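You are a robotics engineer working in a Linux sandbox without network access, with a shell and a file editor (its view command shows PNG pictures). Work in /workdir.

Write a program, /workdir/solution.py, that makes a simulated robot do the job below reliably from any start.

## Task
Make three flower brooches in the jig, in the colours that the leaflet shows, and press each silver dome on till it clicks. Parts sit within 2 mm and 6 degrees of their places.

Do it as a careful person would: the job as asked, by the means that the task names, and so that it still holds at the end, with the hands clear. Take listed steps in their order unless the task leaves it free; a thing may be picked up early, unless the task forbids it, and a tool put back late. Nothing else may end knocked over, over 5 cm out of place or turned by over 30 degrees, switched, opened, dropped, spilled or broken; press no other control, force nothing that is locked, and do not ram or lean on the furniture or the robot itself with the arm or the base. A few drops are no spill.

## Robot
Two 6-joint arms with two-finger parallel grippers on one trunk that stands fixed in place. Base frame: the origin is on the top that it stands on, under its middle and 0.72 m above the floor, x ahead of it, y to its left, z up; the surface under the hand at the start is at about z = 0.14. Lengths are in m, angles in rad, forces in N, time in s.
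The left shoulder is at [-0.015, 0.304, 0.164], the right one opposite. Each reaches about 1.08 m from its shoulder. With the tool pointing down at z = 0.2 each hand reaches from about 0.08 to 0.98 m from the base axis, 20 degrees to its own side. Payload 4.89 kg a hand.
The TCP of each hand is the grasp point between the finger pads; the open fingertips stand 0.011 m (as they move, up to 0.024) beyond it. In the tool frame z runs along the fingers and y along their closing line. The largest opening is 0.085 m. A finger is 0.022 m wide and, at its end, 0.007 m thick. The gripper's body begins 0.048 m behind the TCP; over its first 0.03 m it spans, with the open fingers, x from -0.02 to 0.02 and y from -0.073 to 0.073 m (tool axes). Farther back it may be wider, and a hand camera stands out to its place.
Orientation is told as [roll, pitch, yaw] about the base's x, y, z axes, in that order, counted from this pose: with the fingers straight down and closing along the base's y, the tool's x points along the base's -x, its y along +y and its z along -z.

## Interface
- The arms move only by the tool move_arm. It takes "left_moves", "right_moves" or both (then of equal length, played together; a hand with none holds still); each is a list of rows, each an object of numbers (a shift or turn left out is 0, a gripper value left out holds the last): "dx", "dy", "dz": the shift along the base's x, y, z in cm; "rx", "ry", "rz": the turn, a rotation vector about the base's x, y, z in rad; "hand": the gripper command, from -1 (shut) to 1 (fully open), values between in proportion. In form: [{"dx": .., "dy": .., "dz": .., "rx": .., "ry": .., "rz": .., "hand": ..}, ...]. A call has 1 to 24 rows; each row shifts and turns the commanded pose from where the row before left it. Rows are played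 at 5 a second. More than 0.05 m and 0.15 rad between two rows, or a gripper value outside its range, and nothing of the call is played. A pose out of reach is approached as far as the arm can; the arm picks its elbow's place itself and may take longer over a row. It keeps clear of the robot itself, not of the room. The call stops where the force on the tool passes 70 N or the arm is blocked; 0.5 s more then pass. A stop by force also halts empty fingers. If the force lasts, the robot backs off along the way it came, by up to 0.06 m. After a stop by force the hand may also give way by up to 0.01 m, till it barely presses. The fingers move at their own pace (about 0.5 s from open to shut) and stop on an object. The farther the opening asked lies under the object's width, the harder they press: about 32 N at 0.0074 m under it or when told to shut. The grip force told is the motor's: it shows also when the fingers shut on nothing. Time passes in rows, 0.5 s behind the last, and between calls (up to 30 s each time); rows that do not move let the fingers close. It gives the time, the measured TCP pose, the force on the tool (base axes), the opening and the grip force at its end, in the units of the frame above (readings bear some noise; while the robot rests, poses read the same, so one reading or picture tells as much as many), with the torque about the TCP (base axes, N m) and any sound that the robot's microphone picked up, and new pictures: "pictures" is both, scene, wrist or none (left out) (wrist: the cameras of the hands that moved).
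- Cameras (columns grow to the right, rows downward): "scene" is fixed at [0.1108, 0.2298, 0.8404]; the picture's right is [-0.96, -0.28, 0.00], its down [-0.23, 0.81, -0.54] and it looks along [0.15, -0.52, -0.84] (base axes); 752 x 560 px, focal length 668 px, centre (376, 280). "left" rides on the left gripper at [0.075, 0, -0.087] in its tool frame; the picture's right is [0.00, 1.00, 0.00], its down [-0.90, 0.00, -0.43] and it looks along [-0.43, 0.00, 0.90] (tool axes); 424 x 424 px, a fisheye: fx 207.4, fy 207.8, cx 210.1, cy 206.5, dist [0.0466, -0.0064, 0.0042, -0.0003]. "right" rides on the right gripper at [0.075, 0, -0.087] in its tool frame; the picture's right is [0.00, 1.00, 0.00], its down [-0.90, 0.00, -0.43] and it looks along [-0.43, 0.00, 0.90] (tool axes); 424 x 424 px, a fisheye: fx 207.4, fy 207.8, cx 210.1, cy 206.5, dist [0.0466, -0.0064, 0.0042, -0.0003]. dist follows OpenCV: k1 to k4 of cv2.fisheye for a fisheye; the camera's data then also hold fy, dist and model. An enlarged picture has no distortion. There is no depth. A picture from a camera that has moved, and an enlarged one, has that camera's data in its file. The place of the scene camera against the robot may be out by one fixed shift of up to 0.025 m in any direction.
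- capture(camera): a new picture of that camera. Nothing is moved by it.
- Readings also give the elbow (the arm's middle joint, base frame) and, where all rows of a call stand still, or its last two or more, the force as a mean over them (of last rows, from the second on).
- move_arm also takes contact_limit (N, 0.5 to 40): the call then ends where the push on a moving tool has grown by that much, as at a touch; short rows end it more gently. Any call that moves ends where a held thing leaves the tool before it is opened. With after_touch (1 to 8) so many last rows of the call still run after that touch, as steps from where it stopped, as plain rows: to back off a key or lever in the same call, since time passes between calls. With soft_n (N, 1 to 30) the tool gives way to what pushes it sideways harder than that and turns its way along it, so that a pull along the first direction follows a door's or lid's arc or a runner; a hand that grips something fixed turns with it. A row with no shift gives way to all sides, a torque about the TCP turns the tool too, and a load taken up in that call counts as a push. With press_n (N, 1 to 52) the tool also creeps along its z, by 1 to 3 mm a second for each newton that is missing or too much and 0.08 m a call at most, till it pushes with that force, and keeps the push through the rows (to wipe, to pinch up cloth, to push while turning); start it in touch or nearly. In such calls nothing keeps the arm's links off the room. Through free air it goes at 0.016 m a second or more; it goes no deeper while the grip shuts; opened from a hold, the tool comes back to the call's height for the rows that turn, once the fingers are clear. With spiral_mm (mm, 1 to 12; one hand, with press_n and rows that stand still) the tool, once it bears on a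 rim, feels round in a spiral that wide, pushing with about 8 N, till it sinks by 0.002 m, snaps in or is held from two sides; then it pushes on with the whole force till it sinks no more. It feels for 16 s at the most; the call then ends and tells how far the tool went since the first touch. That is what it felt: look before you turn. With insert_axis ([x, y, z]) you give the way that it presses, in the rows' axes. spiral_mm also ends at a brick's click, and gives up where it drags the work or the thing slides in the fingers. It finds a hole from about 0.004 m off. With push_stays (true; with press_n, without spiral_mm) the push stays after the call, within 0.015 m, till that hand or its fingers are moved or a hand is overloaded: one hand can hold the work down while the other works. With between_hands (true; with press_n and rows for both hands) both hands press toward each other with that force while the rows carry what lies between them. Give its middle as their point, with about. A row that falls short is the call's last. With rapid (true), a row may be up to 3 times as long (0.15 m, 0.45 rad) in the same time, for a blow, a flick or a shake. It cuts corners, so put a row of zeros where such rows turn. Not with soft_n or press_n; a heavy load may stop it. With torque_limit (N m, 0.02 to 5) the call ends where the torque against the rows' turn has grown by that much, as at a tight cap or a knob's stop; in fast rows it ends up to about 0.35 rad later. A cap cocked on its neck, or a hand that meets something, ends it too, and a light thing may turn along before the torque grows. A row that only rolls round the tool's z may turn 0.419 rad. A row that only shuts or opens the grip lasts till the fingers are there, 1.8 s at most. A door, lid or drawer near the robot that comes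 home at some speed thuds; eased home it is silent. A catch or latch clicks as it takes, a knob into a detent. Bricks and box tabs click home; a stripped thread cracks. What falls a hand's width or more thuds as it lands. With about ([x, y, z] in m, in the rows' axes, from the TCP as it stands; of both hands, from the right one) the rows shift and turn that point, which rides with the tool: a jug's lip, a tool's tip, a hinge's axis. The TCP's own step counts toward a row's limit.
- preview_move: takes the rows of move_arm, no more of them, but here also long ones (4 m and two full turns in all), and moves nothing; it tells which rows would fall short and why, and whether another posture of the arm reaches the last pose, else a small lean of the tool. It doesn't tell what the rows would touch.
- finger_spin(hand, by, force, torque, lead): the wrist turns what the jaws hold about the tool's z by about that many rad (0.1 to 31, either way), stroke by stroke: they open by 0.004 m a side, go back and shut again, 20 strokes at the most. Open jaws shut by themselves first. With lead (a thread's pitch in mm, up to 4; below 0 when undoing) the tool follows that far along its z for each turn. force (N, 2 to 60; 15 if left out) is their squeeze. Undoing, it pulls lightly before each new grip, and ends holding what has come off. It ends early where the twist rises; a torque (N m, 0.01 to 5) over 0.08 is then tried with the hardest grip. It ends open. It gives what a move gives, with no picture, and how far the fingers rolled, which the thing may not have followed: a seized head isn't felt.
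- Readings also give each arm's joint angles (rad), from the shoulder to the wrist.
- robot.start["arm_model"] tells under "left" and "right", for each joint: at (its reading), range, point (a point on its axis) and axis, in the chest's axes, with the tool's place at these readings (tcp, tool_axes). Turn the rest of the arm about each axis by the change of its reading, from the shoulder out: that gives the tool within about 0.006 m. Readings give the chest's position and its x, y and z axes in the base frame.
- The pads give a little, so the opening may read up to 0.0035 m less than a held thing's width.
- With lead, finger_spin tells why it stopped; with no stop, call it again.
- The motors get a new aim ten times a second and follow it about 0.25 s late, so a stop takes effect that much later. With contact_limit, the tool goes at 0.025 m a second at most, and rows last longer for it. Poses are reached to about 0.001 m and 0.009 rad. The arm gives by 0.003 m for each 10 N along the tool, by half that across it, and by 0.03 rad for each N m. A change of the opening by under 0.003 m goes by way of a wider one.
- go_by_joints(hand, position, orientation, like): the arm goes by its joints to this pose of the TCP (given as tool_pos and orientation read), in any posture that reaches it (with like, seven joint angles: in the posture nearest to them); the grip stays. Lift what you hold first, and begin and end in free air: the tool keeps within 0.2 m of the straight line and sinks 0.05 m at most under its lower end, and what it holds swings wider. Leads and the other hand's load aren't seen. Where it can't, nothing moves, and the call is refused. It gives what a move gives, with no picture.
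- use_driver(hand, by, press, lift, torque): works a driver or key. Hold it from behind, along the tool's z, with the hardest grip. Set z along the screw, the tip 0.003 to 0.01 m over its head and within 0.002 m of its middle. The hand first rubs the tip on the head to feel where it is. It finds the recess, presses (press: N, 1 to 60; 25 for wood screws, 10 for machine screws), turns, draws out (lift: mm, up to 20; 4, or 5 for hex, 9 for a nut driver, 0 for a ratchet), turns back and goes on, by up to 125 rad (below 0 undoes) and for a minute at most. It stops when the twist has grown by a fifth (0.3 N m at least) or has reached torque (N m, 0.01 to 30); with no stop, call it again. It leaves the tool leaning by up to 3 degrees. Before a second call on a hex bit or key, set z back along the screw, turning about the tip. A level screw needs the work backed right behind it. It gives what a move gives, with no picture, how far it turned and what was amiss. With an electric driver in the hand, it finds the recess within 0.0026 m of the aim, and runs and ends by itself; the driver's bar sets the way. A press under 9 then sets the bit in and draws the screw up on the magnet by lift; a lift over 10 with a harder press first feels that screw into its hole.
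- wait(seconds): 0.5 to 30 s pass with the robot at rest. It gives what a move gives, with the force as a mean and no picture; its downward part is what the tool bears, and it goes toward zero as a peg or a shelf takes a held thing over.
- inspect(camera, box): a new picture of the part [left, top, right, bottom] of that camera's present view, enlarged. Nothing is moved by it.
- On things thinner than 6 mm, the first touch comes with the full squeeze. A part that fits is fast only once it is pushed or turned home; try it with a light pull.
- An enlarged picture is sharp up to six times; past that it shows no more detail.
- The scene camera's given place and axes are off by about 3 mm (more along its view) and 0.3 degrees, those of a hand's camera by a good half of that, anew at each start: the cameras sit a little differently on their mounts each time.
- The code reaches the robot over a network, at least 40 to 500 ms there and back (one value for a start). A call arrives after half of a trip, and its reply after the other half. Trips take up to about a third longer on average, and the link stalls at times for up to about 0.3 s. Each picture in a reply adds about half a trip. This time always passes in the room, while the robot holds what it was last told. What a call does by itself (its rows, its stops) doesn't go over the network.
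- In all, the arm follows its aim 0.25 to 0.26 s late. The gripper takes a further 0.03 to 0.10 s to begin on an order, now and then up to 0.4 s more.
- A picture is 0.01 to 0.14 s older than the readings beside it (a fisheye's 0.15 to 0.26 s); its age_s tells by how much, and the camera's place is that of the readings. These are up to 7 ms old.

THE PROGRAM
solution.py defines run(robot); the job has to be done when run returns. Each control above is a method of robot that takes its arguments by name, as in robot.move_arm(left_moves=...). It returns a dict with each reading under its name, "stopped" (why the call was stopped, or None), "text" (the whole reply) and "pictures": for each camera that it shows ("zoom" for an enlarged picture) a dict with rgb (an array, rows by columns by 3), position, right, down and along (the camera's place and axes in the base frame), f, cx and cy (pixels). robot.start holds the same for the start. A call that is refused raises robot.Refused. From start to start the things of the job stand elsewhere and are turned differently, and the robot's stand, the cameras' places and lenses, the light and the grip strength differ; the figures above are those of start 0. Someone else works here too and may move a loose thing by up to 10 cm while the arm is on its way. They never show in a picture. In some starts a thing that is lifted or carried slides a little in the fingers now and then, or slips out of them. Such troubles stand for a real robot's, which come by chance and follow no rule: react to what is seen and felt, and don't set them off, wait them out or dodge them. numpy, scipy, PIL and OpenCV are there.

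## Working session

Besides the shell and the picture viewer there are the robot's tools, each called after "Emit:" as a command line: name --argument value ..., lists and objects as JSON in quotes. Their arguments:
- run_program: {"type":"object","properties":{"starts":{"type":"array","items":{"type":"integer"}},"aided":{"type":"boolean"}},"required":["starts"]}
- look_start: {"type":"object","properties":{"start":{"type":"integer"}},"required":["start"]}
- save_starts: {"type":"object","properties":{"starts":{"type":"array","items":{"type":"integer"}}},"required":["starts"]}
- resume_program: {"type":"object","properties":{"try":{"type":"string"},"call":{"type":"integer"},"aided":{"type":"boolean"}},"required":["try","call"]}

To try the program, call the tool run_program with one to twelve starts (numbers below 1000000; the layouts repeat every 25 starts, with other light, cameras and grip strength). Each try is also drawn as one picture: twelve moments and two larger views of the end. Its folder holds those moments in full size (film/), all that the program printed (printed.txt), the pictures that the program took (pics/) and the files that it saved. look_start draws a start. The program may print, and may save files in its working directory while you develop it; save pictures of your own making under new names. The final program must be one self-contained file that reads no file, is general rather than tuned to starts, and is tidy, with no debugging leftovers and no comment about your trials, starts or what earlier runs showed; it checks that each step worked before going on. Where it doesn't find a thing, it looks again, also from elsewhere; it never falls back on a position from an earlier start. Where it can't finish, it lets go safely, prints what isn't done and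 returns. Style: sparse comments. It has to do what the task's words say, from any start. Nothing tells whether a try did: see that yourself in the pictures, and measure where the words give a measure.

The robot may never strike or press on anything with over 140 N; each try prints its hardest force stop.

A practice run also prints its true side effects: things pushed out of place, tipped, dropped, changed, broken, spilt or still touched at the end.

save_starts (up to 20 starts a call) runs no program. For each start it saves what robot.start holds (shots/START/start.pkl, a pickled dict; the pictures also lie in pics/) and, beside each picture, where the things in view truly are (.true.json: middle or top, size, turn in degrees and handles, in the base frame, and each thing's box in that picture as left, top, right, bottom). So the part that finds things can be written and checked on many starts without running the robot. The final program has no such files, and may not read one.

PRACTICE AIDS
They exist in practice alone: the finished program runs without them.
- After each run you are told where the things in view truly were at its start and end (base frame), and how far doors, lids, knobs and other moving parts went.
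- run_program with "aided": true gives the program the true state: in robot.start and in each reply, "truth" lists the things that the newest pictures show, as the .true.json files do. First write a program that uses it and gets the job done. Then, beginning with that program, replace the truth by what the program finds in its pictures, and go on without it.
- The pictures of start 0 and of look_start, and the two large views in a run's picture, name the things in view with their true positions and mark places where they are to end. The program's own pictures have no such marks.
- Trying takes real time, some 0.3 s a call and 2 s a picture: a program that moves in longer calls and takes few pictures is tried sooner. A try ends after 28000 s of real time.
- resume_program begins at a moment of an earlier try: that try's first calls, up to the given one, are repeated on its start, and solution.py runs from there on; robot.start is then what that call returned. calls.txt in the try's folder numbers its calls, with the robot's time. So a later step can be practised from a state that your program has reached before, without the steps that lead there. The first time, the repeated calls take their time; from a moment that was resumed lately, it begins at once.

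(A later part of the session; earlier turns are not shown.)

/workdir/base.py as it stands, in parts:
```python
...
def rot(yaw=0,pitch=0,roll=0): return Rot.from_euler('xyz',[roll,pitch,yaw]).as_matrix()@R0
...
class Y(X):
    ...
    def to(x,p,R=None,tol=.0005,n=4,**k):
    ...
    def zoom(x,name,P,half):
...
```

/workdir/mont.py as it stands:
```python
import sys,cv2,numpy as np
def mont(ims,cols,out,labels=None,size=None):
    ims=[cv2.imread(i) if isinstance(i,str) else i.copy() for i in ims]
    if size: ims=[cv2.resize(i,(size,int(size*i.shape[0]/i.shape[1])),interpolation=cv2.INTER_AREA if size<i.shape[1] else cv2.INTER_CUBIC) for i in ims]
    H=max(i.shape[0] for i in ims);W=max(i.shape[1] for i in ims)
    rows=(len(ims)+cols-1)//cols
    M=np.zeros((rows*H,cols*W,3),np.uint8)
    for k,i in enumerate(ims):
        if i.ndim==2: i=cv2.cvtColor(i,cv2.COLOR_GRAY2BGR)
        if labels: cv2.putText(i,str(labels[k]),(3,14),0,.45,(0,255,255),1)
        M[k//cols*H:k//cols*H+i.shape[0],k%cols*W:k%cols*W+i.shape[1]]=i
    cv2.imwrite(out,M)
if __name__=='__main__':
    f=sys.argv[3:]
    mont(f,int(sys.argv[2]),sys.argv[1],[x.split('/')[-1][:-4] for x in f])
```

```bash
cd /workdir; sed 's/; the commanded pose.*//; s/"right joints allow[^"]*"//' runs/006_start0/printed.txt | head -75 | cut -c1-170;  python3 -c "
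from mont import mont;import glob
f=sorted(glob.glob('runs/006_start0/pics/*zoom.png'));print(len(f))
mont([f[i] for i in (0,2,3,4,5,6,8,9,10,11,12,14,15,16,17,18,20,21,22,24)],5,'v/a.png',size=340)"
```

```text
  to [ 0.407      -0.367       0.04507121] [[0.7, 1.6, 0.3], [0.5, -0.3, 1.3], [0.5, -0.3, 1.3], [0.4, 0.7, 1.3]]
  to [ 0.407      -0.367       0.03507121] [[0.8, 0.0, 0.6], [-0.1, -0.2, 0.6], [-0.1, -0.2, 0.6], [-0.3, -0.5, -0.4]]
grip t 23.5 p [ 0.4073 -0.3665  0.0355] [0.0, 0.0, 0.0] F [-0.9, 0.5, -0.1] w 0.0061 30.0 []
lift t 25.1 p [ 0.4052 -0.365   0.0925] [0.0, 0.0, 0.0] F [0.0, 0.4, -0.2] w 0.0061 30.3 []
  to [ 0.3335     -0.255       0.05507121] [[2.2, -3.2, -4.4], [2.2, -1.1, -2.4], [0.2, -0.7, -0.4], [0.2, -0.7, -0.3]]
over t 32.7 p [ 0.3333 -0.2543  0.0554] [0.0, 0.0, 0.0] F [0.8, 0.2, 0.3] w 0.0061 30.6 []
down 18.7 t 34.1 p [ 0.3333 -0.2545  0.0538] [0.0, 0.0, 0.0] F [-0.5, -0.5, -1.0] w 0.0061 30.7 []
down 16.8 t 35.0 p [ 0.3333 -0.2544  0.0519] [0.0, 0.0, 0.0] F [-0.2, -0.7, 0.7] w 0.0061 30.1 []
down 14.0 t 36.0 p [ 0.3343 -0.2543  0.0491] [-0.002, 0.0, 0.0] F [-0.7, -1.3, 0.8] w 0.0061 30.5 []
down 11.7 t 37.0 p [ 0.3345 -0.2544  0.0468] [0.0, 0.002, 0.0] F [0.0, -0.8, 0.2] w 0.0061 29.9 []
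down 10.8 t 38.0 p [ 0.3333 -0.2547  0.0459] [0.0, 0.0, 0.0] F [0.6, 0.5, -0.3] w 0.0061 30.3 []
down 10.3 t 39.0 p [ 0.3334 -0.2547  0.0454] [0.0, 0.0, 0.0] F [-1.0, -0.3, 4.9] w 0.0061 30.9 []
down 10.3 t 40.0 p [ 0.3334 -0.2547  0.0454] [0.0, -0.002, 0.0] F [0.1, 0.2, 8.6] w 0.0061 30.2 []
open t 41.9 p [ 0.3334 -0.2548  0.0454] [0.0, 0.0, 0.0] F [0.1, -0.2, -0.1] w 0.014 0.0 []
  to [ 0.305      -0.061       0.03224134] [[0.6, -0.3, 2.6], [0.0, -1.2, 1.9], [0.4, -0.4, 1.8], [-0.5, -0.7, 2.0]]
  to [ 0.305      -0.061       0.02224134] [[-1.0, -1.2, 1.5], [-0.5, -2.0, 3.0], [0.2, -2.4, 3.2], [-1.0, -1.6, 3.5]]
grip t 61.5 p [ 0.3057 -0.0593  0.0215] [0.0, 0.0, 0.139] F [-1.0, 0.4, 3.9] w 0.048 30.9 []
lift t 63.0 p [ 0.3051 -0.0599  0.0761] [0.0, 0.002, 0.139] F [-0.4, 0.0, -0.2] w 0.048 31.4 []
  to [ 0.3335     -0.255       0.06624134] [[-1.2, -1.3, 2.2], [-0.7, -0.8, 1.7], [0.5, -0.7, 1.8], [0.2, 0.4, 1.8]]
over t 70.9 p [ 0.3331 -0.2543  0.063 ] [0.0, -0.002, 0.004] F [0.0, 0.4, -0.2] w 0.048 31.1 []
down 39.9 t 72.3 p [ 0.3329 -0.2543  0.0621] [0.0, -0.002, 0.004] F [-0.5, -0.3, 0.5] w 0.048 31.4 []
down 38.0 t 73.2 p [ 0.333  -0.2545  0.0602] [0.0, -0.002, 0.004] F [0.1, 0.0, -0.5] w 0.048 31.4 []
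down 35.4 t 74.2 p [ 0.3331 -0.2541  0.0576] [0.0, -0.002, 0.004] F [0.4, -0.2, -0.4] w 0.048 31.3 []
down 33.0 t 75.2 p [ 0.333  -0.2541  0.0552] [0.0, -0.002, 0.004] F [-0.1, 0.0, -1.6] w 0.048 31.7 []
down 31.2 t 76.2 p [ 0.3331 -0.2543  0.0534] [0.0, -0.002, 0.004] F [-0.1, 0.0, -0.7] w 0.048 31.3 []
down 29.2 t 77.2 p [ 0.3333 -0.2542  0.0514] [0.0, -0.002, 0.004] F [0.2, 0.4, -0.5] w 0.048 31.1 []
down 26.5 t 78.2 p [ 0.3328 -0.2544  0.0487] [0.0, -0.002, 0.004] F [1.2, -0.2, -0.5] w 0.048 31.0 []
down 23.8 t 79.2 p [ 0.3326 -0.2546  0.046 ] [0.0, -0.002, 0.004] F [-0.6, 0.1, 0.6] w 0.048 31.1 []
down 22.8 t 80.1 p [ 0.3327 -0.2543  0.045 ] [0.0, -0.002, 0.004] F [-0.1, 0.1, 0.1] w 0.048 31.5 []
down 20.8 t 81.1 p [ 0.3328 -0.2544  0.043 ] [0.0, -0.002, 0.004] F [0.3, -0.2, 1.0] w 0.048 31.4 []
down 18.8 t 82.1 p [ 0.3333 -0.2552  0.041 ] [0.0, -0.002, 0.004] F [0.2, 0.6, 0.6] w 0.048 31.2 []
down 18.0 t 83.1 p [ 0.3332 -0.2551  0.0402] [0.0, -0.002, 0.004] F [0.1, 0.2, 2.7] w 0.048 31.5 []
down 17.9 t 84.1 p [ 0.3333 -0.2546  0.0401] [-0.004, -0.002, 0.003] F [-0.5, -2.1, 9.2] w 0.048 31.5 []
open t 86.1 p [ 0.3333 -0.2546  0.0402] [0.0, -0.002, 0.004] F [-0.5, 0.1, 0.4] w 0.0557 0.2 []
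  to [ 0.48       -0.223       0.03417715] [[0.2, 0.9, -5.3], [1.6, 0.6, -3.9], [1.7, 0.7, -3.5], [1.6, 0.6, -2.3]]
  to [ 0.48       -0.223       0.02417715] [[1.7, 0.8, -2.8], [1.6, 0.5, -2.1], [1.8, -0.1, -2.1], [1.5, -0.9, -1.8]]
grip t 104.8 p [ 0.4784 -0.2222  0.0255] [0.002, 0.002, -0.32] F [0.1, 0.8, -0.3] w 0.0329 31.3 []
lift t 106.4 p [ 0.478  -0.2229  0.0804] [0.002, 0.002, -0.32] F [-0.2, 0.3, 0.2] w 0.0329 0.4 []
  to [ 0.3335     -0.255       0.06817715] [[1.3, 1.3, -1.4], [1.0, 0.3, -0.6], [1.5, 1.4, -0.5], [1.8, 0.6, -1.6]]
over t 115.5 p [ 0.3325 -0.2553  0.07  ] [0.0, 0.001, -0.005] F [0.1, -0.8, 0.2] w 0.0329 31.0 []
down 43.6 t 116.8 p [ 0.3313 -0.2553  0.0678] [0.0, 0.003, -0.005] F [0.1, 0.5, -0.1] w 0.0329 31.4 []
down 41.7 t 117.8 p [ 0.3315 -0.2555  0.0659] [0.0, 0.003, -0.005] F [-0.1, -0.2, 0.7] w 0.0329 31.1 []
down 39.0 t 118.8 p [ 0.3317 -0.2565  0.0632] [0.0, 0.003, -0.005] F [-0.1, 0.3, 0.2] w 0.0329 31.7 []
down 36.9 t 119.8 p [ 0.3317 -0.2566  0.0611] [0.0, 0.003, -0.005] F [-1.3, 0.7, 0.7] w 0.0329 31.5 []
down 35.5 t 120.8 p [ 0.3321 -0.2553  0.0597] [0.0, 0.001, -0.005] F [0.1, 0.5, 0.4] w 0.0329 30.5 []
down 33.3 t 121.7 p [ 0.3329 -0.2548  0.0575] [0.0, 0.003, -0.005] F [-0.6, -0.5, -0.2] w 0.0329 31.3 []
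down 31.3 t 122.7 p [ 0.3321 -0.2552  0.0555] [0.0, 0.001, -0.005] F [1.4, 0.4, -0.2] w 0.0329 30.6 []
down 29.0 t 123.6 p [ 0.3317 -0.2552  0.0532] [0.0, 0.003, -0.005] F [-0.6, 0.0, -0.5] w 0.0329 31.8 []
down 28.1 t 124.6 p [ 0.3329 -0.2552  0.0523] [0.0, 0.003, -0.005] F [-0.8, -0.1, 3.4] w 0.0329 31.3 []
down 27.9 t 125.6 p [ 0.3331 -0.2551  0.0521] [0.0, 0.003, -0.005] F [-2.7, -1.1, 9.5] w 0.0329 30.9 []
open t 127.7 p [ 0.3331 -0.2551  0.0523] [0.0, 0.003, -0.005] F [-0.1, -0.3, -0.4] w 0.0412 0.0 []
  to [ 0.4        -0.094       0.03611499] [[0.1, 1.9, 2.6], [0.0, 0.6, 1.7], [-0.7, 0.4, 1.3], [-0.7, 0.4, 1.3]]
  to [ 0.4        -0.094       0.02611499] [[-0.8, 1.0, 0.9], [-0.8, 1.0, 0.8], [0.1, 1.1, 1.1], [0.1, 1.1, 1.0]]
grip t 147.8 p [ 0.3999 -0.095   0.0243] [0.0, 0.004, 0.004] F [-1.0, -0.6, 1.3] w 0.0173 26.1 []
lift t 149.4 p [ 0.3993 -0.0939  0.0794] [0.002, 0.004, 0.004] F [0.0, 1.3, 0.3] w 0.0173 26.0 []
  to [ 0.3335     -0.255       0.07011499] [[-1.3, 1.9, -0.1], [-0.3, 1.2, 0.5], [0.1, 0.7, 0.7], [0.1, 0.7, 0.7]]
over t 157.3 p [ 0.3346 -0.2563  0.0685] [0.002, 0.004, 0.004] F [-0.3, 0.3, 0.2] w 0.0173 26.2 []
down 40.9 t 158.6 p [ 0.3341 -0.2549  0.067 ] [0.0, 0.004, 0.004] F [0.2, -0.3, -0.3] w 0.0173 25.5 []
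down 38.9 t 159.6 p [ 0.3345 -0.255   0.065 ] [0.0, 0.002, 0.004] F [0.6, -0.2, -1.1] w 0.0173 25.9 []
down 37.4 t 160.6 p [ 0.333  -0.2563  0.0635] [0.002, 0.002, 0.004] F [0.3, -0.7, 0.5] w 0.0173 26.0 []
down 34.2 t 161.6 p [ 0.3326 -0.2564  0.0603] [0.0, 0.004, 0.004] F [-0.4, 0.1, -0.1] w 0.0173 25.7 []
down 33.1 t 162.6 p [ 0.3335 -0.2563  0.0592] [0.0, 0.002, 0.004] F [0.4, -0.3, 2.6] w 0.0173 25.6 [, 'heard: snap']
down 32.8 t 163.5 p [ 0.3335 -0.2559  0.0589] [0.0, 0.004, 0.004] F [1.1, 0.0, 7.6] w 0.0173 25.5 []
press 32.1 t 165.9 p [ 0.3351 -0.2555  0.0582] [0.002, -0.002, 0.003] F [-2.9, 0.0, 23.9] w 0.0173 25.8 []
open t 168.4 p [ 0.335  -0.2554  0.0585] [0.002, -0.002, 0.003] F [0.8, 0.5, -0.2] w 0.0245 0.2 []
  to [ 0.3335     -0.255       0.07383417] [[-0.4, -0.4, -1.5], [-1.3, -0.7, -1.3], [-0.6, 0.5, -0.2], [-0.7, 0.6, -1.4]]
touch top t 179.7 p [ 0.3352 -0.2557  0.0714] [0.0, 0.003, -0.002] F [-0.1, -0.3, 1.6] w 0.0 22.0 [, "stopped in row 5 (right hand): the force on the tool changed by as m
press t 182.1 p [ 0.3357 -0.2558  0.0709] [0.0, 0.002, -0.002] F [-1.5, 0.3, 14.3] w 0.0 21.8 []
press t 184.4 p [ 0.3363 -0.2556  0.0706] [0.0, 0.0, -0.002] F [-4.8, -0.4, 31.8] w 0.0 22.1 []
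press t 186.8 p [ 0.3363 -0.2556  0.0704] [0.0, -0.002, -0.002] F [-6.7, 0.0, 44.6] w 0.0 22.7 []
  to [ 0.3535 -0.255   0.06  ] [[5.2, 0.1, -11.7], [4.4, -0.2, -11.4], [6.2, 0.5, -12.7], [4.8, 0.6, -9.2]]
25
```

View /workdir/v/a.png

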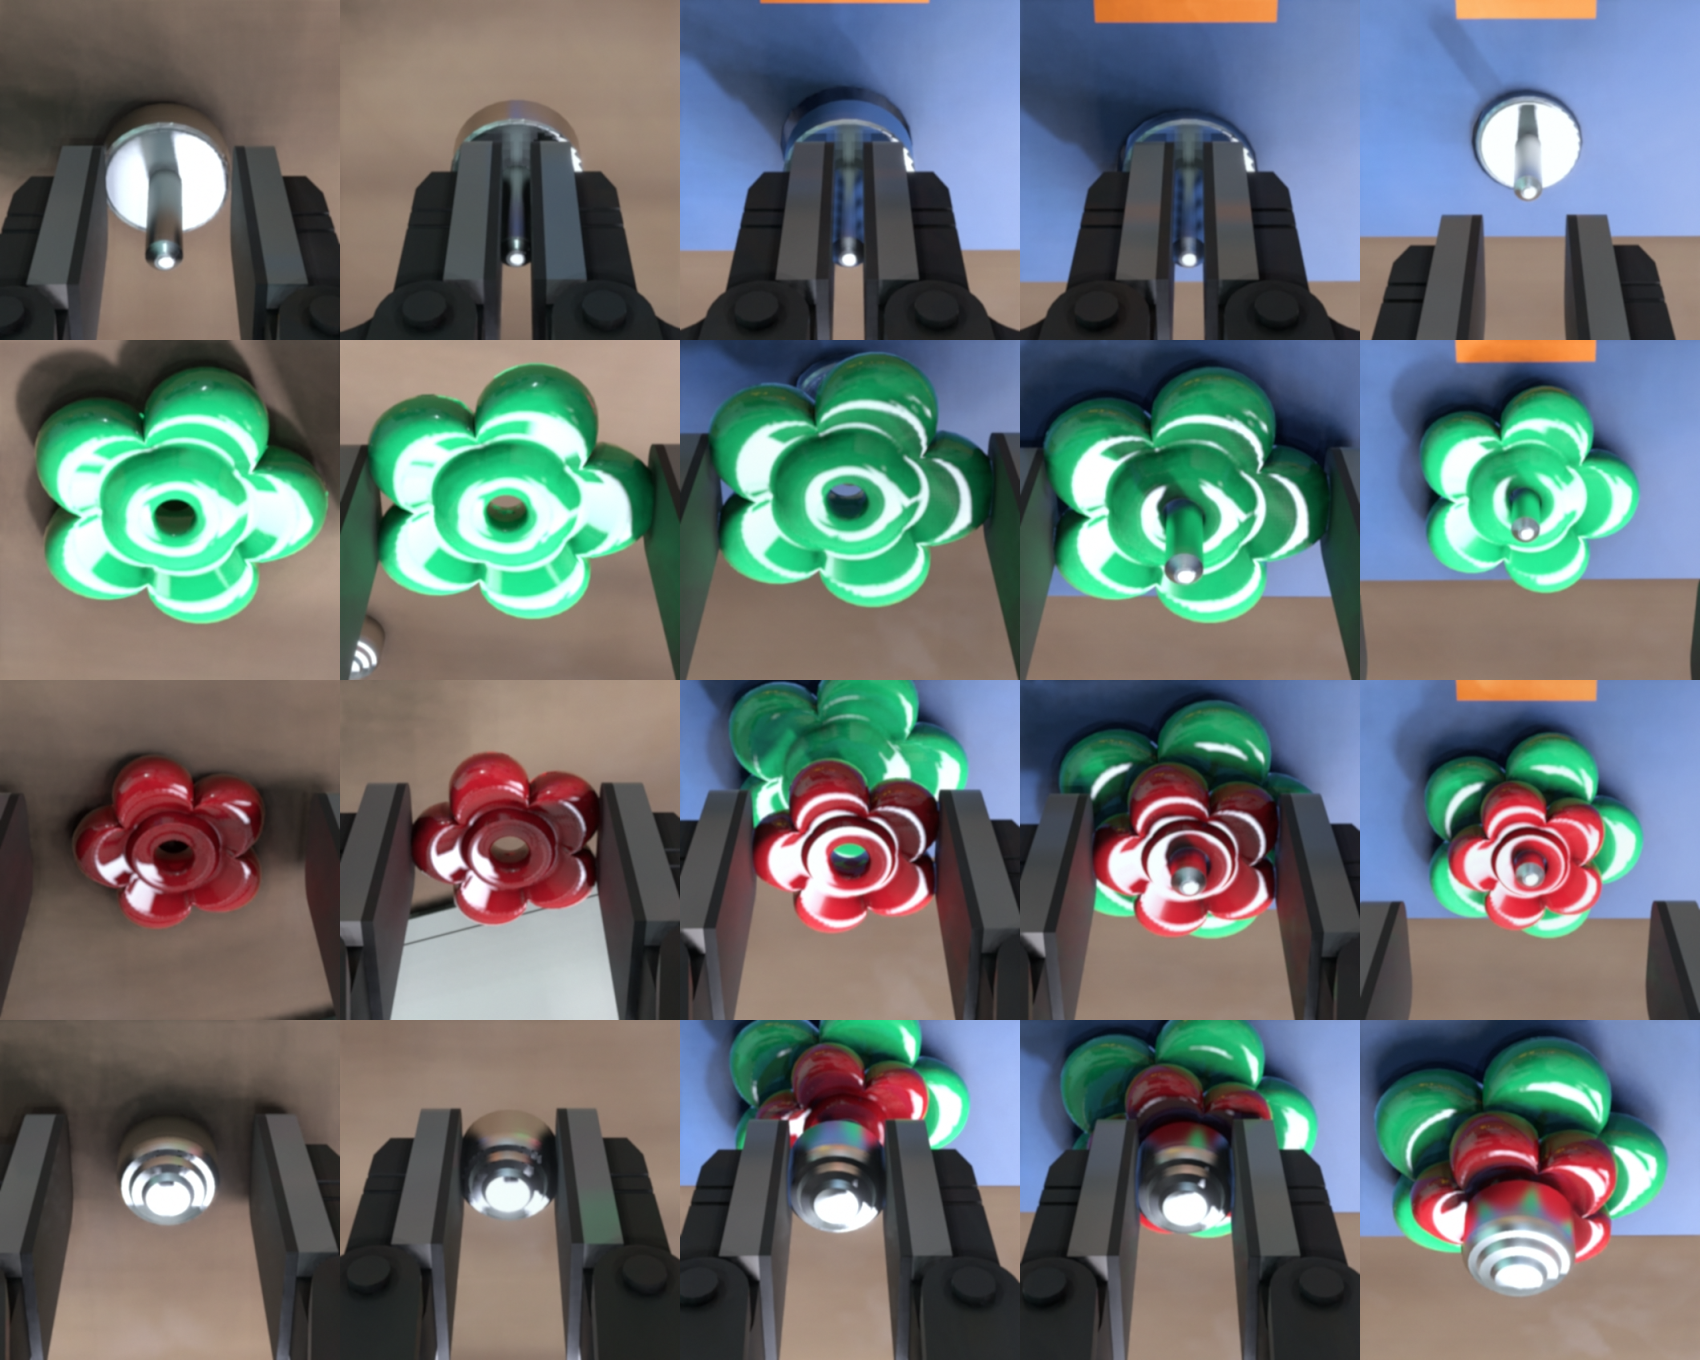

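```bash
cd /workdir; cat base.py > solution.py; cat >> solution.py <<'E'
import re
def run(robot):
    x=Y(robot); out=[]
    def probe(h,poses):
        frm=x.cmd[h]; rows=[]
        for p,R in poses:
            rows+=x.rows(h,p,R,step=9,astep=9,frm=frm); frm=(np.array(p),R)
        r=robot.preview_move(**{h+'_moves':rows})
        return r['text']
    def short(t):
        m=re.search(r'short: row ([\d, ]+)',t)
        return [int(v)-1 for v in m.group(1).replace(',',' ').split()] if m else []
    x.h='right'; x.to([.0,-.8,.3],rot(-1),n=0); x.to([-.28,-.65,.3],rot(-1.9),n=0); print(x.last['right_joint angles'])
    x.h='left'; x.to([.35,-.15,.15],rot(),n=0)
    ys=np.arange(.1,-.57,-.03)
    for z in (.022,.08):
      for yaw in (0,-1.57,1.57,-2.6) if z<.05 else (0,):
        print('left z',z,'yaw',yaw)
        for X in (.05,.08,.11,.14,.17,.2,.25,.3,.4,.5):
            L=[]
            for y in ys:
                L+=[([X,y,z],rot(yaw))]
            t=probe('left',L); s=short(t); out.append(('left',z,yaw,X,t))
            print('%.2f'%X,''.join('#' if i in s else '.' for i in range(len(ys))),t[t.find('(row'):][:50] if s else '')
    x.to([.35,.3,.3],rot(),n=0)
    x.h='right'; x.to([.0,-.8,.3],rot(-1),n=0);x.to([.35,-.5,.28],rot(),n=0); x.to([.35,-.3,.15],rot(),n=0)
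    ds=np.arange(.32,.09,-.01)
    for b in (-70,-45,0,45,70,90):
        b=np.radians(b)
        for rel in (0,90,180,-90):
            s_=[]
            for tilt in (0,15,25,35,45):
                if rel in(90,-90) and tilt>15: continue
                R=Rot.from_rotvec(np.radians(tilt)*np.array([-np.sin(b),np.cos(b),0])).as_matrix()@rot(b+np.radians(rel if rel!=180 else -180))
                L=[([.06+d*np.cos(b),-.42+d*np.sin(b),.022],R) for d in ds]
                rows=[];frm=x.cmd['right']
                mid=(np.array([.06+.34*np.cos(b),-.42+.34*np.sin(b),.1]),rot(b+np.radians(rel if rel!=180 else -180)/2))
                t=probe('right',[mid]+L); s=short(t); out.append(('right',b,rel,tilt,t))
                s_.append('%d:%s'%(tilt,('%.2f'%ds[s[0]-2] if s[0]>1 else 'x') if s else 'all'))
            print('right bearing',round(np.degrees(b)),'rel',rel,s_)
    pickle.dump(out,open('out.pkl','wb'))
E
```

```text
(no output)
```

Emit:
run_program --starts '[0]' --aided true

```text
start 0: the program ran to its end; ended at 56 s after 141 calls; force stops 0; side effects: none; picture: runs/007_start0/film.png
truly, at the start (base frame, m): brooch back middle [0.251, -0.404, 0.016], turned -13.0 degrees; large flower button middle [0.275, 0.038, 0.004], turned 17.0 degrees; small flower button middle [0.429, -0.444, 0.004], turned 180.0 degrees; brooch back middle [0.199, -0.392, 0.016], turned -103.0 degrees; large flower button middle [0.152, -0.24, 0.004], turned -30.0 degrees; small flower button middle [0.48, -0.223, 0.004], turned -108.0 degrees; brooch back middle [0.407, -0.367, 0.016], turned 84.0 degrees; large flower button middle [0.305, -0.061, 0.004], turned -118.0 degrees; small flower button middle [0.225, -0.297, 0.004], turned 33.0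 degrees; centre dome middle [0.192, -0.113, 0.006], turned 20.0 degrees; centre dome middle [0.4, -0.094, 0.006], turned -44.0 degrees; centre dome middle [0.309, -0.519, 0.006], turned -148.0 degrees; thumb nut middle [0.41, 0.1, 0.008], turned 180.0 degrees; press spindle middle [0.425, 0.195, 0.044], turned 180.0 degrees; thumb nut middle [0.335, 0.1, 0.008], turned 180.0 degrees; spindle block middle [0.425, 0.195, 0.02], turned -90.0 degrees
truly, at the end (base frame, m): brooch back middle [0.251, -0.404, 0.016], turned -13.0 degrees; large flower button middle [0.275, 0.038, 0.004], turned 17.0 degrees; small flower button middle [0.429, -0.444, 0.004], turned 180.0 degrees; brooch back middle [0.199, -0.392, 0.016], turned -103.0 degrees; large flower button middle [0.152, -0.24, 0.004], turned -30.0 degrees; small flower button middle [0.48, -0.223, 0.004], turned -108.0 degrees; brooch back middle [0.407, -0.367, 0.016], turned 84.0 degrees; large flower button middle [0.305, -0.061, 0.004], turned -118.0 degrees; small flower button middle [0.225, -0.297, 0.004], turned 33.0 degrees; centre dome middle [0.192, -0.113, 0.006], turned 20.0 degrees; centre dome middle [0.4, -0.094, 0.006], turned -44.0 degrees; centre dome middle [0.309, -0.519, 0.006], turned -148.0 degrees; brooch jig middle [0.327, -0.255, 0.008], turned -90.0 degrees; press spindle middle [0.425, 0.195, 0.044], turned 180.0 degrees; brooch leaflet middle [0.628, -0.274, 0.133], turned -90.0 degrees; press base middle [0.335, 0.325, 0.068], turned -90.0 degrees
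w 21: joint 3 at its end (1 is at the shoulder)
0.40 ...................#### (row 20: joint 3 at its end (1 is at the shoulder)
0.50 .................###### (row 18: joint 3 at its end (1 is at the shoulder)
left z 0.08 yaw 0
0.05 ...#################### (row 4: the arm would meet the robot's body; short
0.08 ...#################### (row 4: the arm would meet the robot's body; short
0.11 .............########## (row 14: the arm would meet the robot's body; shor
0.14 ..............######### (row 15: the arm would meet the robot's body; shor
0.17 ...............######## (row 16: the arm would meet the other arm; short b
0.20 ................####### (row 17: the arm would meet the other arm; short b
0.25 ....................### (row 21: joint 3 at its end (1 is at the shoulder)
0.30 ...................#### (row 20: joint 3 at its end (1 is at the shoulder)
0.40 ..................##### (row 19: joint 3 at its end (1 is at the shoulder)
0.50 .................###### (row 18: joint 3 at its end (1 is at the shoulder)
right bearing -70 rel 0 ['0:0.25', '15:0.18', '25:0.13', '35:0.11', '45:all']
right bearing -70 rel 90 ['0:0.25', '15:0.18']
right bearing -70 rel 180 ['0:0.25', '15:0.18', '25:0.14', '35:all', '45:all']
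right bearing -70 rel -90 ['0:0.25', '15:0.18']
right bearing -45 rel 0 ['0:0.25', '15:0.18', '25:0.14', '35:0.11', '45:all']
right bearing -45 rel 90 ['0:0.26', '15:0.18']
right bearing -45 rel 180 ['0:0.25', '15:0.18', '25:0.14', '35:all', '45:all']
right bearing -45 rel -90 ['0:0.25', '15:0.18']
right bearing 0 rel 0 ['0:0.25', '15:0.18', '25:0.13', '35:0.11', '45:all']
right bearing 0 rel 90 ['0:0.25', '15:0.18']
right bearing 0 rel 180 ['0:0.25', '15:0.18', '25:0.14', '35:all', '45:all']
right bearing 0 rel -90 ['0:0.25', '15:0.18']
right bearing 45 rel 0 ['0:0.26', '15:0.18', '25:0.14', '35:0.11', '45:all']
right bearing 45 rel 90 ['0:0.26', '15:0.18']
right bearing 45 rel 180 ['0:0.26', '15:0.18', '25:0.14', '35:all', '45:all']
right bearing 45 rel -90 ['0:0.26', '15:0.18']
right bearing 70 rel 0 ['0:0.26', '15:0.18', '25:0.14', '35:0.11', '45:all']
right bearing 70 rel 90 ['0:0.26', '15:0.18']
right bearing 70 rel 180 ['0:0.26', '15:0.18', '25:0.14', '35:all', '45:all']
right bearing 70 rel -90 ['0:0.26', '15:0.18']
right bearing 90 rel 0 ['0:0.26', '15:0.18', '25:0.14', '35:0.11', '45:x']
right bearing 90 rel 90 ['0:0.26', '15:x']
right bearing 90 rel 180 ['0:0.25', '15:x', '25:x', '35:x', '45:x']
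right bearing 90 rel -90 ['0:0.26', '15:x']
```

```bash
cd /workdir; cat runs/007_start0/printed.txt | cut -c1-90
```

```text
[-2.88, -0.248, 0.0, 1.897, 1.651, 1.569, -0.979]
left z 0.022 yaw 0
0.05 .###################### (row 2: the arm would meet the robot's body; short
0.08 ...#################### (row 4: the arm would meet the robot's body; short
0.11 ............########### (row 13: the arm would meet the robot's body; shor
0.14 .............########## (row 14: the arm would meet the robot's body; shor
0.17 ...............######## (row 16: the arm would meet the other arm; short b
0.20 ...............######## (row 16: the arm would meet the other arm; short b
0.25 ....................### (row 21: joint 3 at its end (1 is at the shoulder)
0.30 ....................### (row 21: joint 3 at its end (1 is at the shoulder)
0.40 ..................##### (row 19: joint 3 at its end (1 is at the shoulder)
0.50 .................###### (row 18: joint 3 at its end (1 is at the shoulder)
left z 0.022 yaw -1.57
0.05 ..##################### (row 3: the arm would meet the robot's body; short
0.08 ..##################### (row 3: the arm would meet the robot's body; short
0.11 ...#################### (row 4: the arm would meet the robot's body; short
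0.14 ..............######### (row 15: the arm would meet the robot's body; shor
0.17 ..............######### (row 15: the arm would meet the robot's body; shor
0.20 ...............######## (row 16: the arm would meet the robot's body; shor
0.25 ....................### (row 21: joint 3 at its end (1 is at the shoulder)
0.30 ....................### (row 21: joint 3 at its end (1 is at the shoulder)
0.40 ..................##### (row 19: joint 3 at its end (1 is at the shoulder)
0.50 .................###### (row 18: joint 3 at its end (1 is at the shoulder)
left z 0.022 yaw 1.57
0.05 ..##################### (row 3: the arm would meet the robot's body; short
0.08 ..##################### (row 3: the arm would meet the robot's body; short
0.11 ...#################### (row 4: the arm would meet the robot's body; short
0.14 ..............######### (row 15: the arm would meet the other arm; short b
0.17 ..............######### (row 15: the arm would meet the robot's body; shor
0.20 ...............######## (row 16: the arm would meet the robot's body; shor
0.25 ....................### (row 21: joint 3 at its end (1 is at the shoulder)
0.30 ....................### (row 21: joint 3 at its end (1 is at the shoulder)
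0.40 ..................##### (row 19: joint 3 at its end (1 is at the shoulder)
0.50 .................###### (row 18: joint 3 at its end (1 is at the shoulder)
left z 0.022 yaw -2.6
0.05 ..##################### (row 3: the arm would meet the robot's body; short
0.08 ....################### (row 5: the arm would meet the robot's body; short
0.11 .............########## (row 14: the arm would meet the robot's body; shor
0.14 ..............######### (row 15: the arm would meet the other arm; short b
0.17 ...............######## (row 16: the arm would meet the other arm; short b
0.20 ...................#### (row 20: the arm would meet the robot's body; shor
0.25 ....................### (row 21: joint 3 at its end (1 is at the shoulder)
0.30 ....................### (row 21: joint 3 at its end (1 is at the shoulder)
0.40 ...................#### (row 20: joint 3 at its end (1 is at the shoulder)
0.50 .................###### (row 18: joint 3 at its end (1 is at the shoulder)
left z 0.08 yaw 0
0.05 ...#################### (row 4: the arm would meet the robot's body; short
0.08 ...#################### (row 4: the arm would meet the robot's body; short
0.11 .............########## (row 14: the arm would meet the robot's body; shor
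0.14 ..............######### (row 15: the arm would meet the robot's body; shor
0.17 ...............######## (row 16: the arm would meet the other arm; short b
0.20 ................####### (row 17: the arm would meet the other arm; short b
0.25 ....................### (row 21: joint 3 at its end (1 is at the shoulder)
0.30 ...................#### (row 20: joint 3 at its end (1 is at the shoulder)
0.40 ..................##### (row 19: joint 3 at its end (1 is at the shoulder)
0.50 .................###### (row 18: joint 3 at its end (1 is at the shoulder)
right bearing -70 rel 0 ['0:0.25', '15:0.18', '25:0.13', '35:0.11', '45:all']
right bearing -70 rel 90 ['0:0.25', '15:0.18']
right bearing -70 rel 180 ['0:0.25', '15:0.18', '25:0.14', '35:all', '45:all']
right bearing -70 rel -90 ['0:0.25', '15:0.18']
right bearing -45 rel 0 ['0:0.25', '15:0.18', '25:0.14', '35:0.11', '45:all']
right bearing -45 rel 90 ['0:0.26', '15:0.18']
right bearing -45 rel 180 ['0:0.25', '15:0.18', '25:0.14', '35:all', '45:all']
right bearing -45 rel -90 ['0:0.25', '15:0.18']
right bearing 0 rel 0 ['0:0.25', '15:0.18', '25:0.13', '35:0.11', '45:all']
right bearing 0 rel 90 ['0:0.25', '15:0.18']
right bearing 0 rel 180 ['0:0.25', '15:0.18', '25:0.14', '35:all', '45:all']
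right bearing 0 rel -90 ['0:0.25', '15:0.18']
right bearing 45 rel 0 ['0:0.26', '15:0.18', '25:0.14', '35:0.11', '45:all']
right bearing 45 rel 90 ['0:0.26', '15:0.18']
right bearing 45 rel 180 ['0:0.26', '15:0.18', '25:0.14', '35:all', '45:all']
right bearing 45 rel -90 ['0:0.26', '15:0.18']
right bearing 70 rel 0 ['0:0.26', '15:0.18', '25:0.14', '35:0.11', '45:all']
right bearing 70 rel 90 ['0:0.26', '15:0.18']
right bearing 70 rel 180 ['0:0.26', '15:0.18', '25:0.14', '35:all', '45:all']
right bearing 70 rel -90 ['0:0.26', '15:0.18']
right bearing 90 rel 0 ['0:0.26', '15:0.18', '25:0.14', '35:0.11', '45:x']
right bearing 90 rel 90 ['0:0.26', '15:x']
right bearing 90 rel 180 ['0:0.25', '15:x', '25:x', '35:x', '45:x']
right bearing 90 rel -90 ['0:0.26', '15:x']
```

```bash
cd /workdir; df -h . | tail -1; python3 -c "import torch" ; python3 -c "import sklearn"; python3 -c "import matplotlib"; du -sh runs/006_start0; cat > aided.py <<'E'
import math, pickle, re
import numpy as np, cv2
from scipy.spatial.transform import Rotation as Rot
DOWN=np.diag([-1.,1,-1]); BASE=np.array([.06,-.42])
def frame(yaw,pitch=0,roll=0): return Rot.from_euler('xyz',[roll,pitch,yaw]).as_matrix()@DOWN
def wrap(a,period=2*math.pi): return (a+period/2)%period-period/2
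def polar(p): return math.hypot(p[0]-BASE[0],p[1]-BASE[1]),math.atan2(p[1]-BASE[1],p[0]-BASE[0])
def ext(w): return math.sqrt(.05715**2-(w/2-.006)**2)-.033
def project(pic,P):
    d=np.array(P,float)-pic['position']
    x,y,z=d@pic['right'],d@pic['down'],d@pic['along']
    if pic.get('model')=='fisheye':
        r=np.hypot(x,y)+1e-12; t=np.arctan2(r,z); k=pic['dist']
        td=t*(1+k[0]*t**2+k[1]*t**4+k[2]*t**6+k[3]*t**8)
        return np.stack([pic['cx']+pic['f']*td*x/r,pic['cy']+pic['fy']*td*y/r],-1)
    return np.stack([pic['cx']+pic['f']*x/z,pic['cy']+pic['f']*y/z],-1)
class Arm:
    def __init__(s,robot):
        s.robot=robot; s.now=robot.start; s.n=0; s.log=[]; s.truth=robot.start['truth']; s.lens=robot.start['pictures']['right']
    def call(s,name,**k):
        r=getattr(s.robot,name)(**k); s.n+=1
        if r.get('truth'): s.truth=r['truth']
        if 'right_tool_pos' in r:
            s.now=r
            extra=[l[:150] for l in r['text'].split('\n') if not l.startswith(('left','right_','right joints','chest','t:'))]
            if extra and 'changed by as much' not in ' '.join(extra[:2]) or 'heard' in r['text']: print('   !',s.n,r['t'],extra)
        return r
    pos=property(lambda s:np.array(s.now['right_tool_pos']))
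    R=property(lambda s:frame(*s.now['right_orientation'][::-1]))
    w=property(lambda s:s.now['right_grip_width'])
    F=property(lambda s:np.array(s.now['right_ft_force']))
    def rows(s,poses,start=None):
        p0,R0=start or (s.pos,s.R); out=[]
        for p,R in poses:
            out.append(dict(zip(('dx','dy','dz','rx','ry','rz'),map(float,[*(100*(p-p0)),*Rot.from_matrix(R@R0.T).as_rotvec()])))); p0,R0=p,R
        return out
    def path(s,p,yaw,pitch,step=.035):
        p0=s.pos; _,pitch0,yaw0=s.now['right_orientation']
        (d0,b0),(d1,b1)=polar(p0),polar(p)
        a=np.array([d0,b0,p0[2],wrap(yaw0-b0+.4)-.4,pitch0]); b=np.array([d1,b1,p[2],wrap(yaw-b1+.4)-.4,pitch])
        e=b-a; n=max(1,math.ceil(np.linalg.norm([e[0],e[1]*max(d0,d1),e[2]])/step),math.ceil(math.hypot(e[1]+e[3],e[4])/.13))
        return [(np.array([BASE[0]+d*math.cos(be),BASE[1]+d*math.sin(be),z]),frame(be+rel,pi)) for d,be,z,rel,pi in np.linspace(a,b,n+1)[1:]]
    def go(s,p,yaw,pitch=0,step=.035,**k):
        rows=s.rows(s.path(p,yaw,pitch,step))
        for i in range(0,len(rows),24):
            if s.call('move_arm',right_moves=rows[i:i+24],**k)['stopped']: return False
        return True
    def settle(s,p,yaw,pitch=0,tol=.0005,ztol=.001,n=6):
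        es=[]
        for i in range(n):
            e=p-s.pos; es.append(np.round(e*1000,1).tolist())
            if np.hypot(*e[:2])<tol and abs(e[2])<ztol: break
            s.go(p,yaw,pitch)
        print('    settle',es)
    def grip(s,w): s.call('move_arm',right_moves=[dict(hand=float(np.clip(w/.0425-1,-1,1)))])
    def look(s,tag,P,half,**meta):
        R=s.R; c,sn=.9022,.4313
        lens=dict(s.lens,position=s.pos+R@[.075,0,-.087],right=R@[0,1,0],down=R@[-c,0,-sn],along=R@[-sn,0,c])
        a=np.linspace(0,6.283,16); uv=project(lens,np.array(P)+half*np.stack([np.cos(a),np.sin(a),0*a],1))
        lo,hi=np.clip(uv.min(0),0,424),np.clip(uv.max(0),0,424)
        r=s.call('inspect',camera='right',box=[int(lo[0]),int(lo[1]),int(hi[0]),int(hi[1])])
        s.log.append(dict(n=s.n,tag=tag,P=np.array(P),half=half,pos=s.pos,ori=s.now['right_orientation'],w=s.w,q=s.now['right_joint angles'],truth=s.truth,**meta))
        pickle.dump(s.log,open('log.pkl','wb'))
        return r['pictures']['zoom']
    def can(s,*poses):
        rows=s.rows(poses)
        t=s.call('preview_move',right_moves=rows)['text']
        if 'fall short' in t: print('   preview',t[:140])
        return 'fall short' not in t
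KIND={'brooch back':'back','large flower button':'large','small flower button':'small','centre dome':'dome'}
NAMES=['back','large','small','dome']
W={'back':.006,'large':.048,'small':.033,'dome':.0175}; RAD={'back':.012,'large':.0255,'small':.018,'dome':.009}
TIP={'back':.011,'large':.0008,'small':.0008,'dome':.0015}; SEAT={'back':.010,'large':.018,'small':.0265,'dome':.0345}
def run(robot):
    A=Arm(robot)
    p=np.array(robot.start['left_tool_pos']); d=(np.array([.4,.45,.3])-p)*100/14
    A.call('move_arm',left_moves=[dict(dx=d[0],dy=d[1],dz=d[2])]*14)
    A.go([*A.pos[:2],.28],0)
    seen={}
    for x,y in [(.2,-.55),(.43,-.52),(.43,-.25),(.43,.02),(.2,0),(.2,-.27)]:
        A.go([x+.075,y,.27],0,step=.045); A.look('survey',[x,y,0],.18)
        for t in A.truth: seen[t['name']]=t
    J=np.array(seen['brooch jig']['centre'][:2]); PK=[J+[.0065,-.075*k] for k in(-1,0,1)]
    A.go([.42,J[1]-.05,.2],0,-.75,step=.045); A.look('leaf',[.58,J[1]-.05,.06],.2)
    L=np.array(seen['brooch leaflet']['centre']); A.look('leaf2',[L[0]-.055,L[1]-.135,.055],.08)
    for dx,yaw,z in [(.035,0,.12),(.035,1.3,.10),(.035,-1.3,.10),(.035,2.4,.10)]:
        A.go([J[0]+.0065+dx*math.cos(yaw),J[1]+dx*math.sin(yaw),z],yaw,step=.045); A.look('cal',[*J,.016],.115)
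    def parts(): return [t for t in A.truth if t['name'] in KIND]
    def clear(xy,skip):
        c=[np.hypot(*(xy-t['centre'][:2]))-RAD[KIND[t['name']]] for i,t in enumerate(parts()) if i!=skip]
        c.append(np.hypot(*np.maximum(np.abs(xy-J)-[.033,.11],0))); c.append(.525-xy[0] if abs(xy[1]-L[1])<.23 else 1)
        return min(c)
    def plan(i):
        t=parts()[i]; k=KIND[t['name']]; c=np.array(t['centre'][:2]); fy=math.radians(t['yaw']); d,b=polar(c); cands=[]
        for pitch in np.radians([0,10,20,30,40,45]):
            flower=k in('large','small')
            yaws=(fy+(0 if pitch else math.pi/2)+np.arange(10)*math.pi/5) if flower else b+np.radians(np.arange(-90,91,15))
            for yaw in yaws:
                rel=wrap(yaw-b)
                if abs(rel)>1.7 or abs(d+.245*math.sin(pitch)*np.exp(1j*rel))<.272 or pitch and abs(rel)>.7: continue
                u=np.array([math.cos(yaw),math.sin(yaw)]); v=np.array([-u[1],u[0]]); cc=c; w=W[k]
                if flower and pitch:
                    s=RAD[k]/.0255; cc=c+u*.0046*s*math.cos(5*(fy-yaw)); w=.0496*s
                cl=min(clear(cc+sg*v*(w/2+.02)+u*e,i) for sg in(-1,1) for e in(-.011,.011))
                R=frame(yaw,pitch)
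                low=np.array([-.011 if pitch else 0,0,ext(w)])
                p=np.array([*cc,TIP[k]])-R@low
                if pitch and k=='back': p[:2]-=u*.003
                cands.append((pitch*5+abs(rel)*.3+max(0,.012-cl)*200,p,yaw,pitch,w))
        for cost,p,yaw,pitch,w in sorted(cands,key=lambda c:c[0])[:12]:
            R=frame(yaw,pitch)
            if A.can(*A.path(p+[0,0,.06],yaw,pitch,.1)[-22:],(p,R)): return p,yaw,pitch,w
    def pick(i):
        for attempt in range(3):
            t=parts()[i]; k=KIND[t['name']]; c=np.array([*t['centre'][:2],0])
            print('pick',k,t['centre'],t['yaw'],t['tilt'])
            if t['tilt']>5: return None
            g=plan(i)
            if g is None: return None
            p,yaw,pitch,w=g; print('  grasp',p.round(4),round(math.degrees(yaw)),round(math.degrees(pitch)))
            A.go([*A.pos[:2],max(A.pos[2],.085)],A.now['right_orientation'][2],A.now['right_orientation'][1])
            A.grip(w+.016); A.go(p+[0,0,.06],yaw,pitch,step=.045); A.go(p+[0,0,.04],yaw,pitch)
            A.look('hover',c,.045,i=i)
            if np.hypot(*(c[:2]-parts()[i]['centre'][:2]))>.0015: print('MOVED',parts()[i]); continue
            A.go(p+[0,0,.005],yaw,pitch,step=.004,contact_limit=6); A.settle(p,yaw,pitch,tol=.001,ztol=.0006,n=4)
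            A.grip(w-.009); held=A.R.T@(c-A.pos); rel=math.radians(t['yaw'])-yaw
            print('  gripped',A.w,A.now['right_finger_force'],A.F)
            A.look('grip',c+[0,0,.008],RAD[k]+.016,i=i)
            A.go(p+[0,0,.06],yaw,pitch,step=.02)
            A.look('lift',A.pos+A.R@held+[0,0,.008],RAD[k]+.016,i=i); show(i,held)
            if A.w<w-.004 or parts()[i]['centre'][2]<.04: print('LOST'); continue
            return held,rel,pitch,w,yaw
    def show(i,held):
        t=parts()[i]; h={'back':.0155,'dome':.0065}.get(KIND[t['name']],.004)
        print('  in hand: off',np.round((np.array(t['centre'])-[0,0,h]-A.pos-A.R@held)*1000,1),'yaw',t['yaw'],'tilt',t['tilt'],'w',A.w)
    def lower(p,yaw,pitch,lim=5):
        A.go(p,yaw,pitch,step=.0015,contact_limit=lim)
    done=set()
    for k in NAMES:
        idx=[i for i,t in enumerate(parts()) if KIND[t['name']]==k]
        for i,T in zip(idx,PK):
            for attempt in range(4):
                g=pick(i)
                if g is None: print('GIVE UP',k); break
                held,rel,pitch,w,yaw0=g
                if pitch:
                    S=[np.array([x,y]) for x in np.arange(.2,.47,.01) for y in np.arange(-.5,0,.01) if polar([x,y])[0]>.3]
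                    S=[s for s in S if clear(s,i)>RAD[k]+.035]; spot=min(S,key=lambda s:np.hypot(*(s-A.pos[:2])))
                    yaw=polar(spot)[1]; p=np.array([*spot,0])-frame(yaw,pitch)@held
                    A.go(p+[0,0,.06],yaw,pitch,step=.03); A.look('carry',A.pos+A.R@held+[0,0,.008],RAD[k]+.016,i=i); show(i,held)
                    A.go(p+[0,0,.01],yaw,pitch); lower(p-[0,0,.003],yaw,pitch,3); print('  set down',np.round((A.pos-p)*1000,1))
                    A.grip(w+.012); A.go(p+[0,0,.06],yaw,pitch); A.look('setdown',[*spot,0],.045,i=i)
                    continue
                yaw=wrap(-math.pi/2-rel,2*math.pi/5) if k in('large','small') else 0
                p=np.array([*T,0])-frame(yaw)@held; u=np.array([math.cos(yaw),math.sin(yaw),0])
                A.go(p+[0,0,.06]+u*.025,yaw,step=.03); A.look('target',[*T,.035],.04,i=i)
                A.look('carry',A.pos+A.R@held+[0,0,.008],RAD[k]+.016,i=i); show(i,held)
                if A.w<w-.004: print('LOST'); continue
                top=.016 if k=='back' else .041
                A.go(p+[0,0,.052],yaw); A.go(p+[0,0,top+.004],yaw); A.settle(p+[0,0,top+.003],yaw)
                A.look('above',A.pos+A.R@held+[0,0,.008],RAD[k]+.016,i=i); show(i,held)
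                lower(p+[0,0,top-.004],yaw,0); print('  in',np.round((A.pos-p)*1000,1),A.now['stopped'] is not None)
                lower(p+[0,0,SEAT[k]-.004],yaw,0,15 if k=='dome' else 4); print('  seat',np.round((A.pos-p)*1000,1),A.now['stopped'] is not None,A.F)
                A.grip(w+.008); A.go(p+[0,0,.065]+u*0,yaw,step=.02); A.go(p+[0,0,.065]+u*.02,yaw); A.look('done',[*T,.025],.04,i=i)
                t=parts()[i]; print('  RESULT',k,np.round((t['centre'][:2]-T)*1000,1),t['centre'][2],round(wrap(t['yaw']+90,72)),t['tilt'])
                break
    A.go([*A.pos[:2],.2],0)
E
cp aided.py solution.py
```

```text
/dev/vda        252G  1.5G   80G   2% /
24M	runs/006_start0
Traceback (most recent call last):
  File "<string>", line 1, in <module>
    import torch
ModuleNotFoundError: No module named 'torch'
Traceback (most recent call last):
  File "<string>", line 1, in <module>
    import sklearn
ModuleNotFoundError: No module named 'sklearn'
Traceback (most recent call last):
  File "<string>", line 1, in <module>
    import matplotlib
ModuleNotFoundError: No module named 'matplotlib'
```

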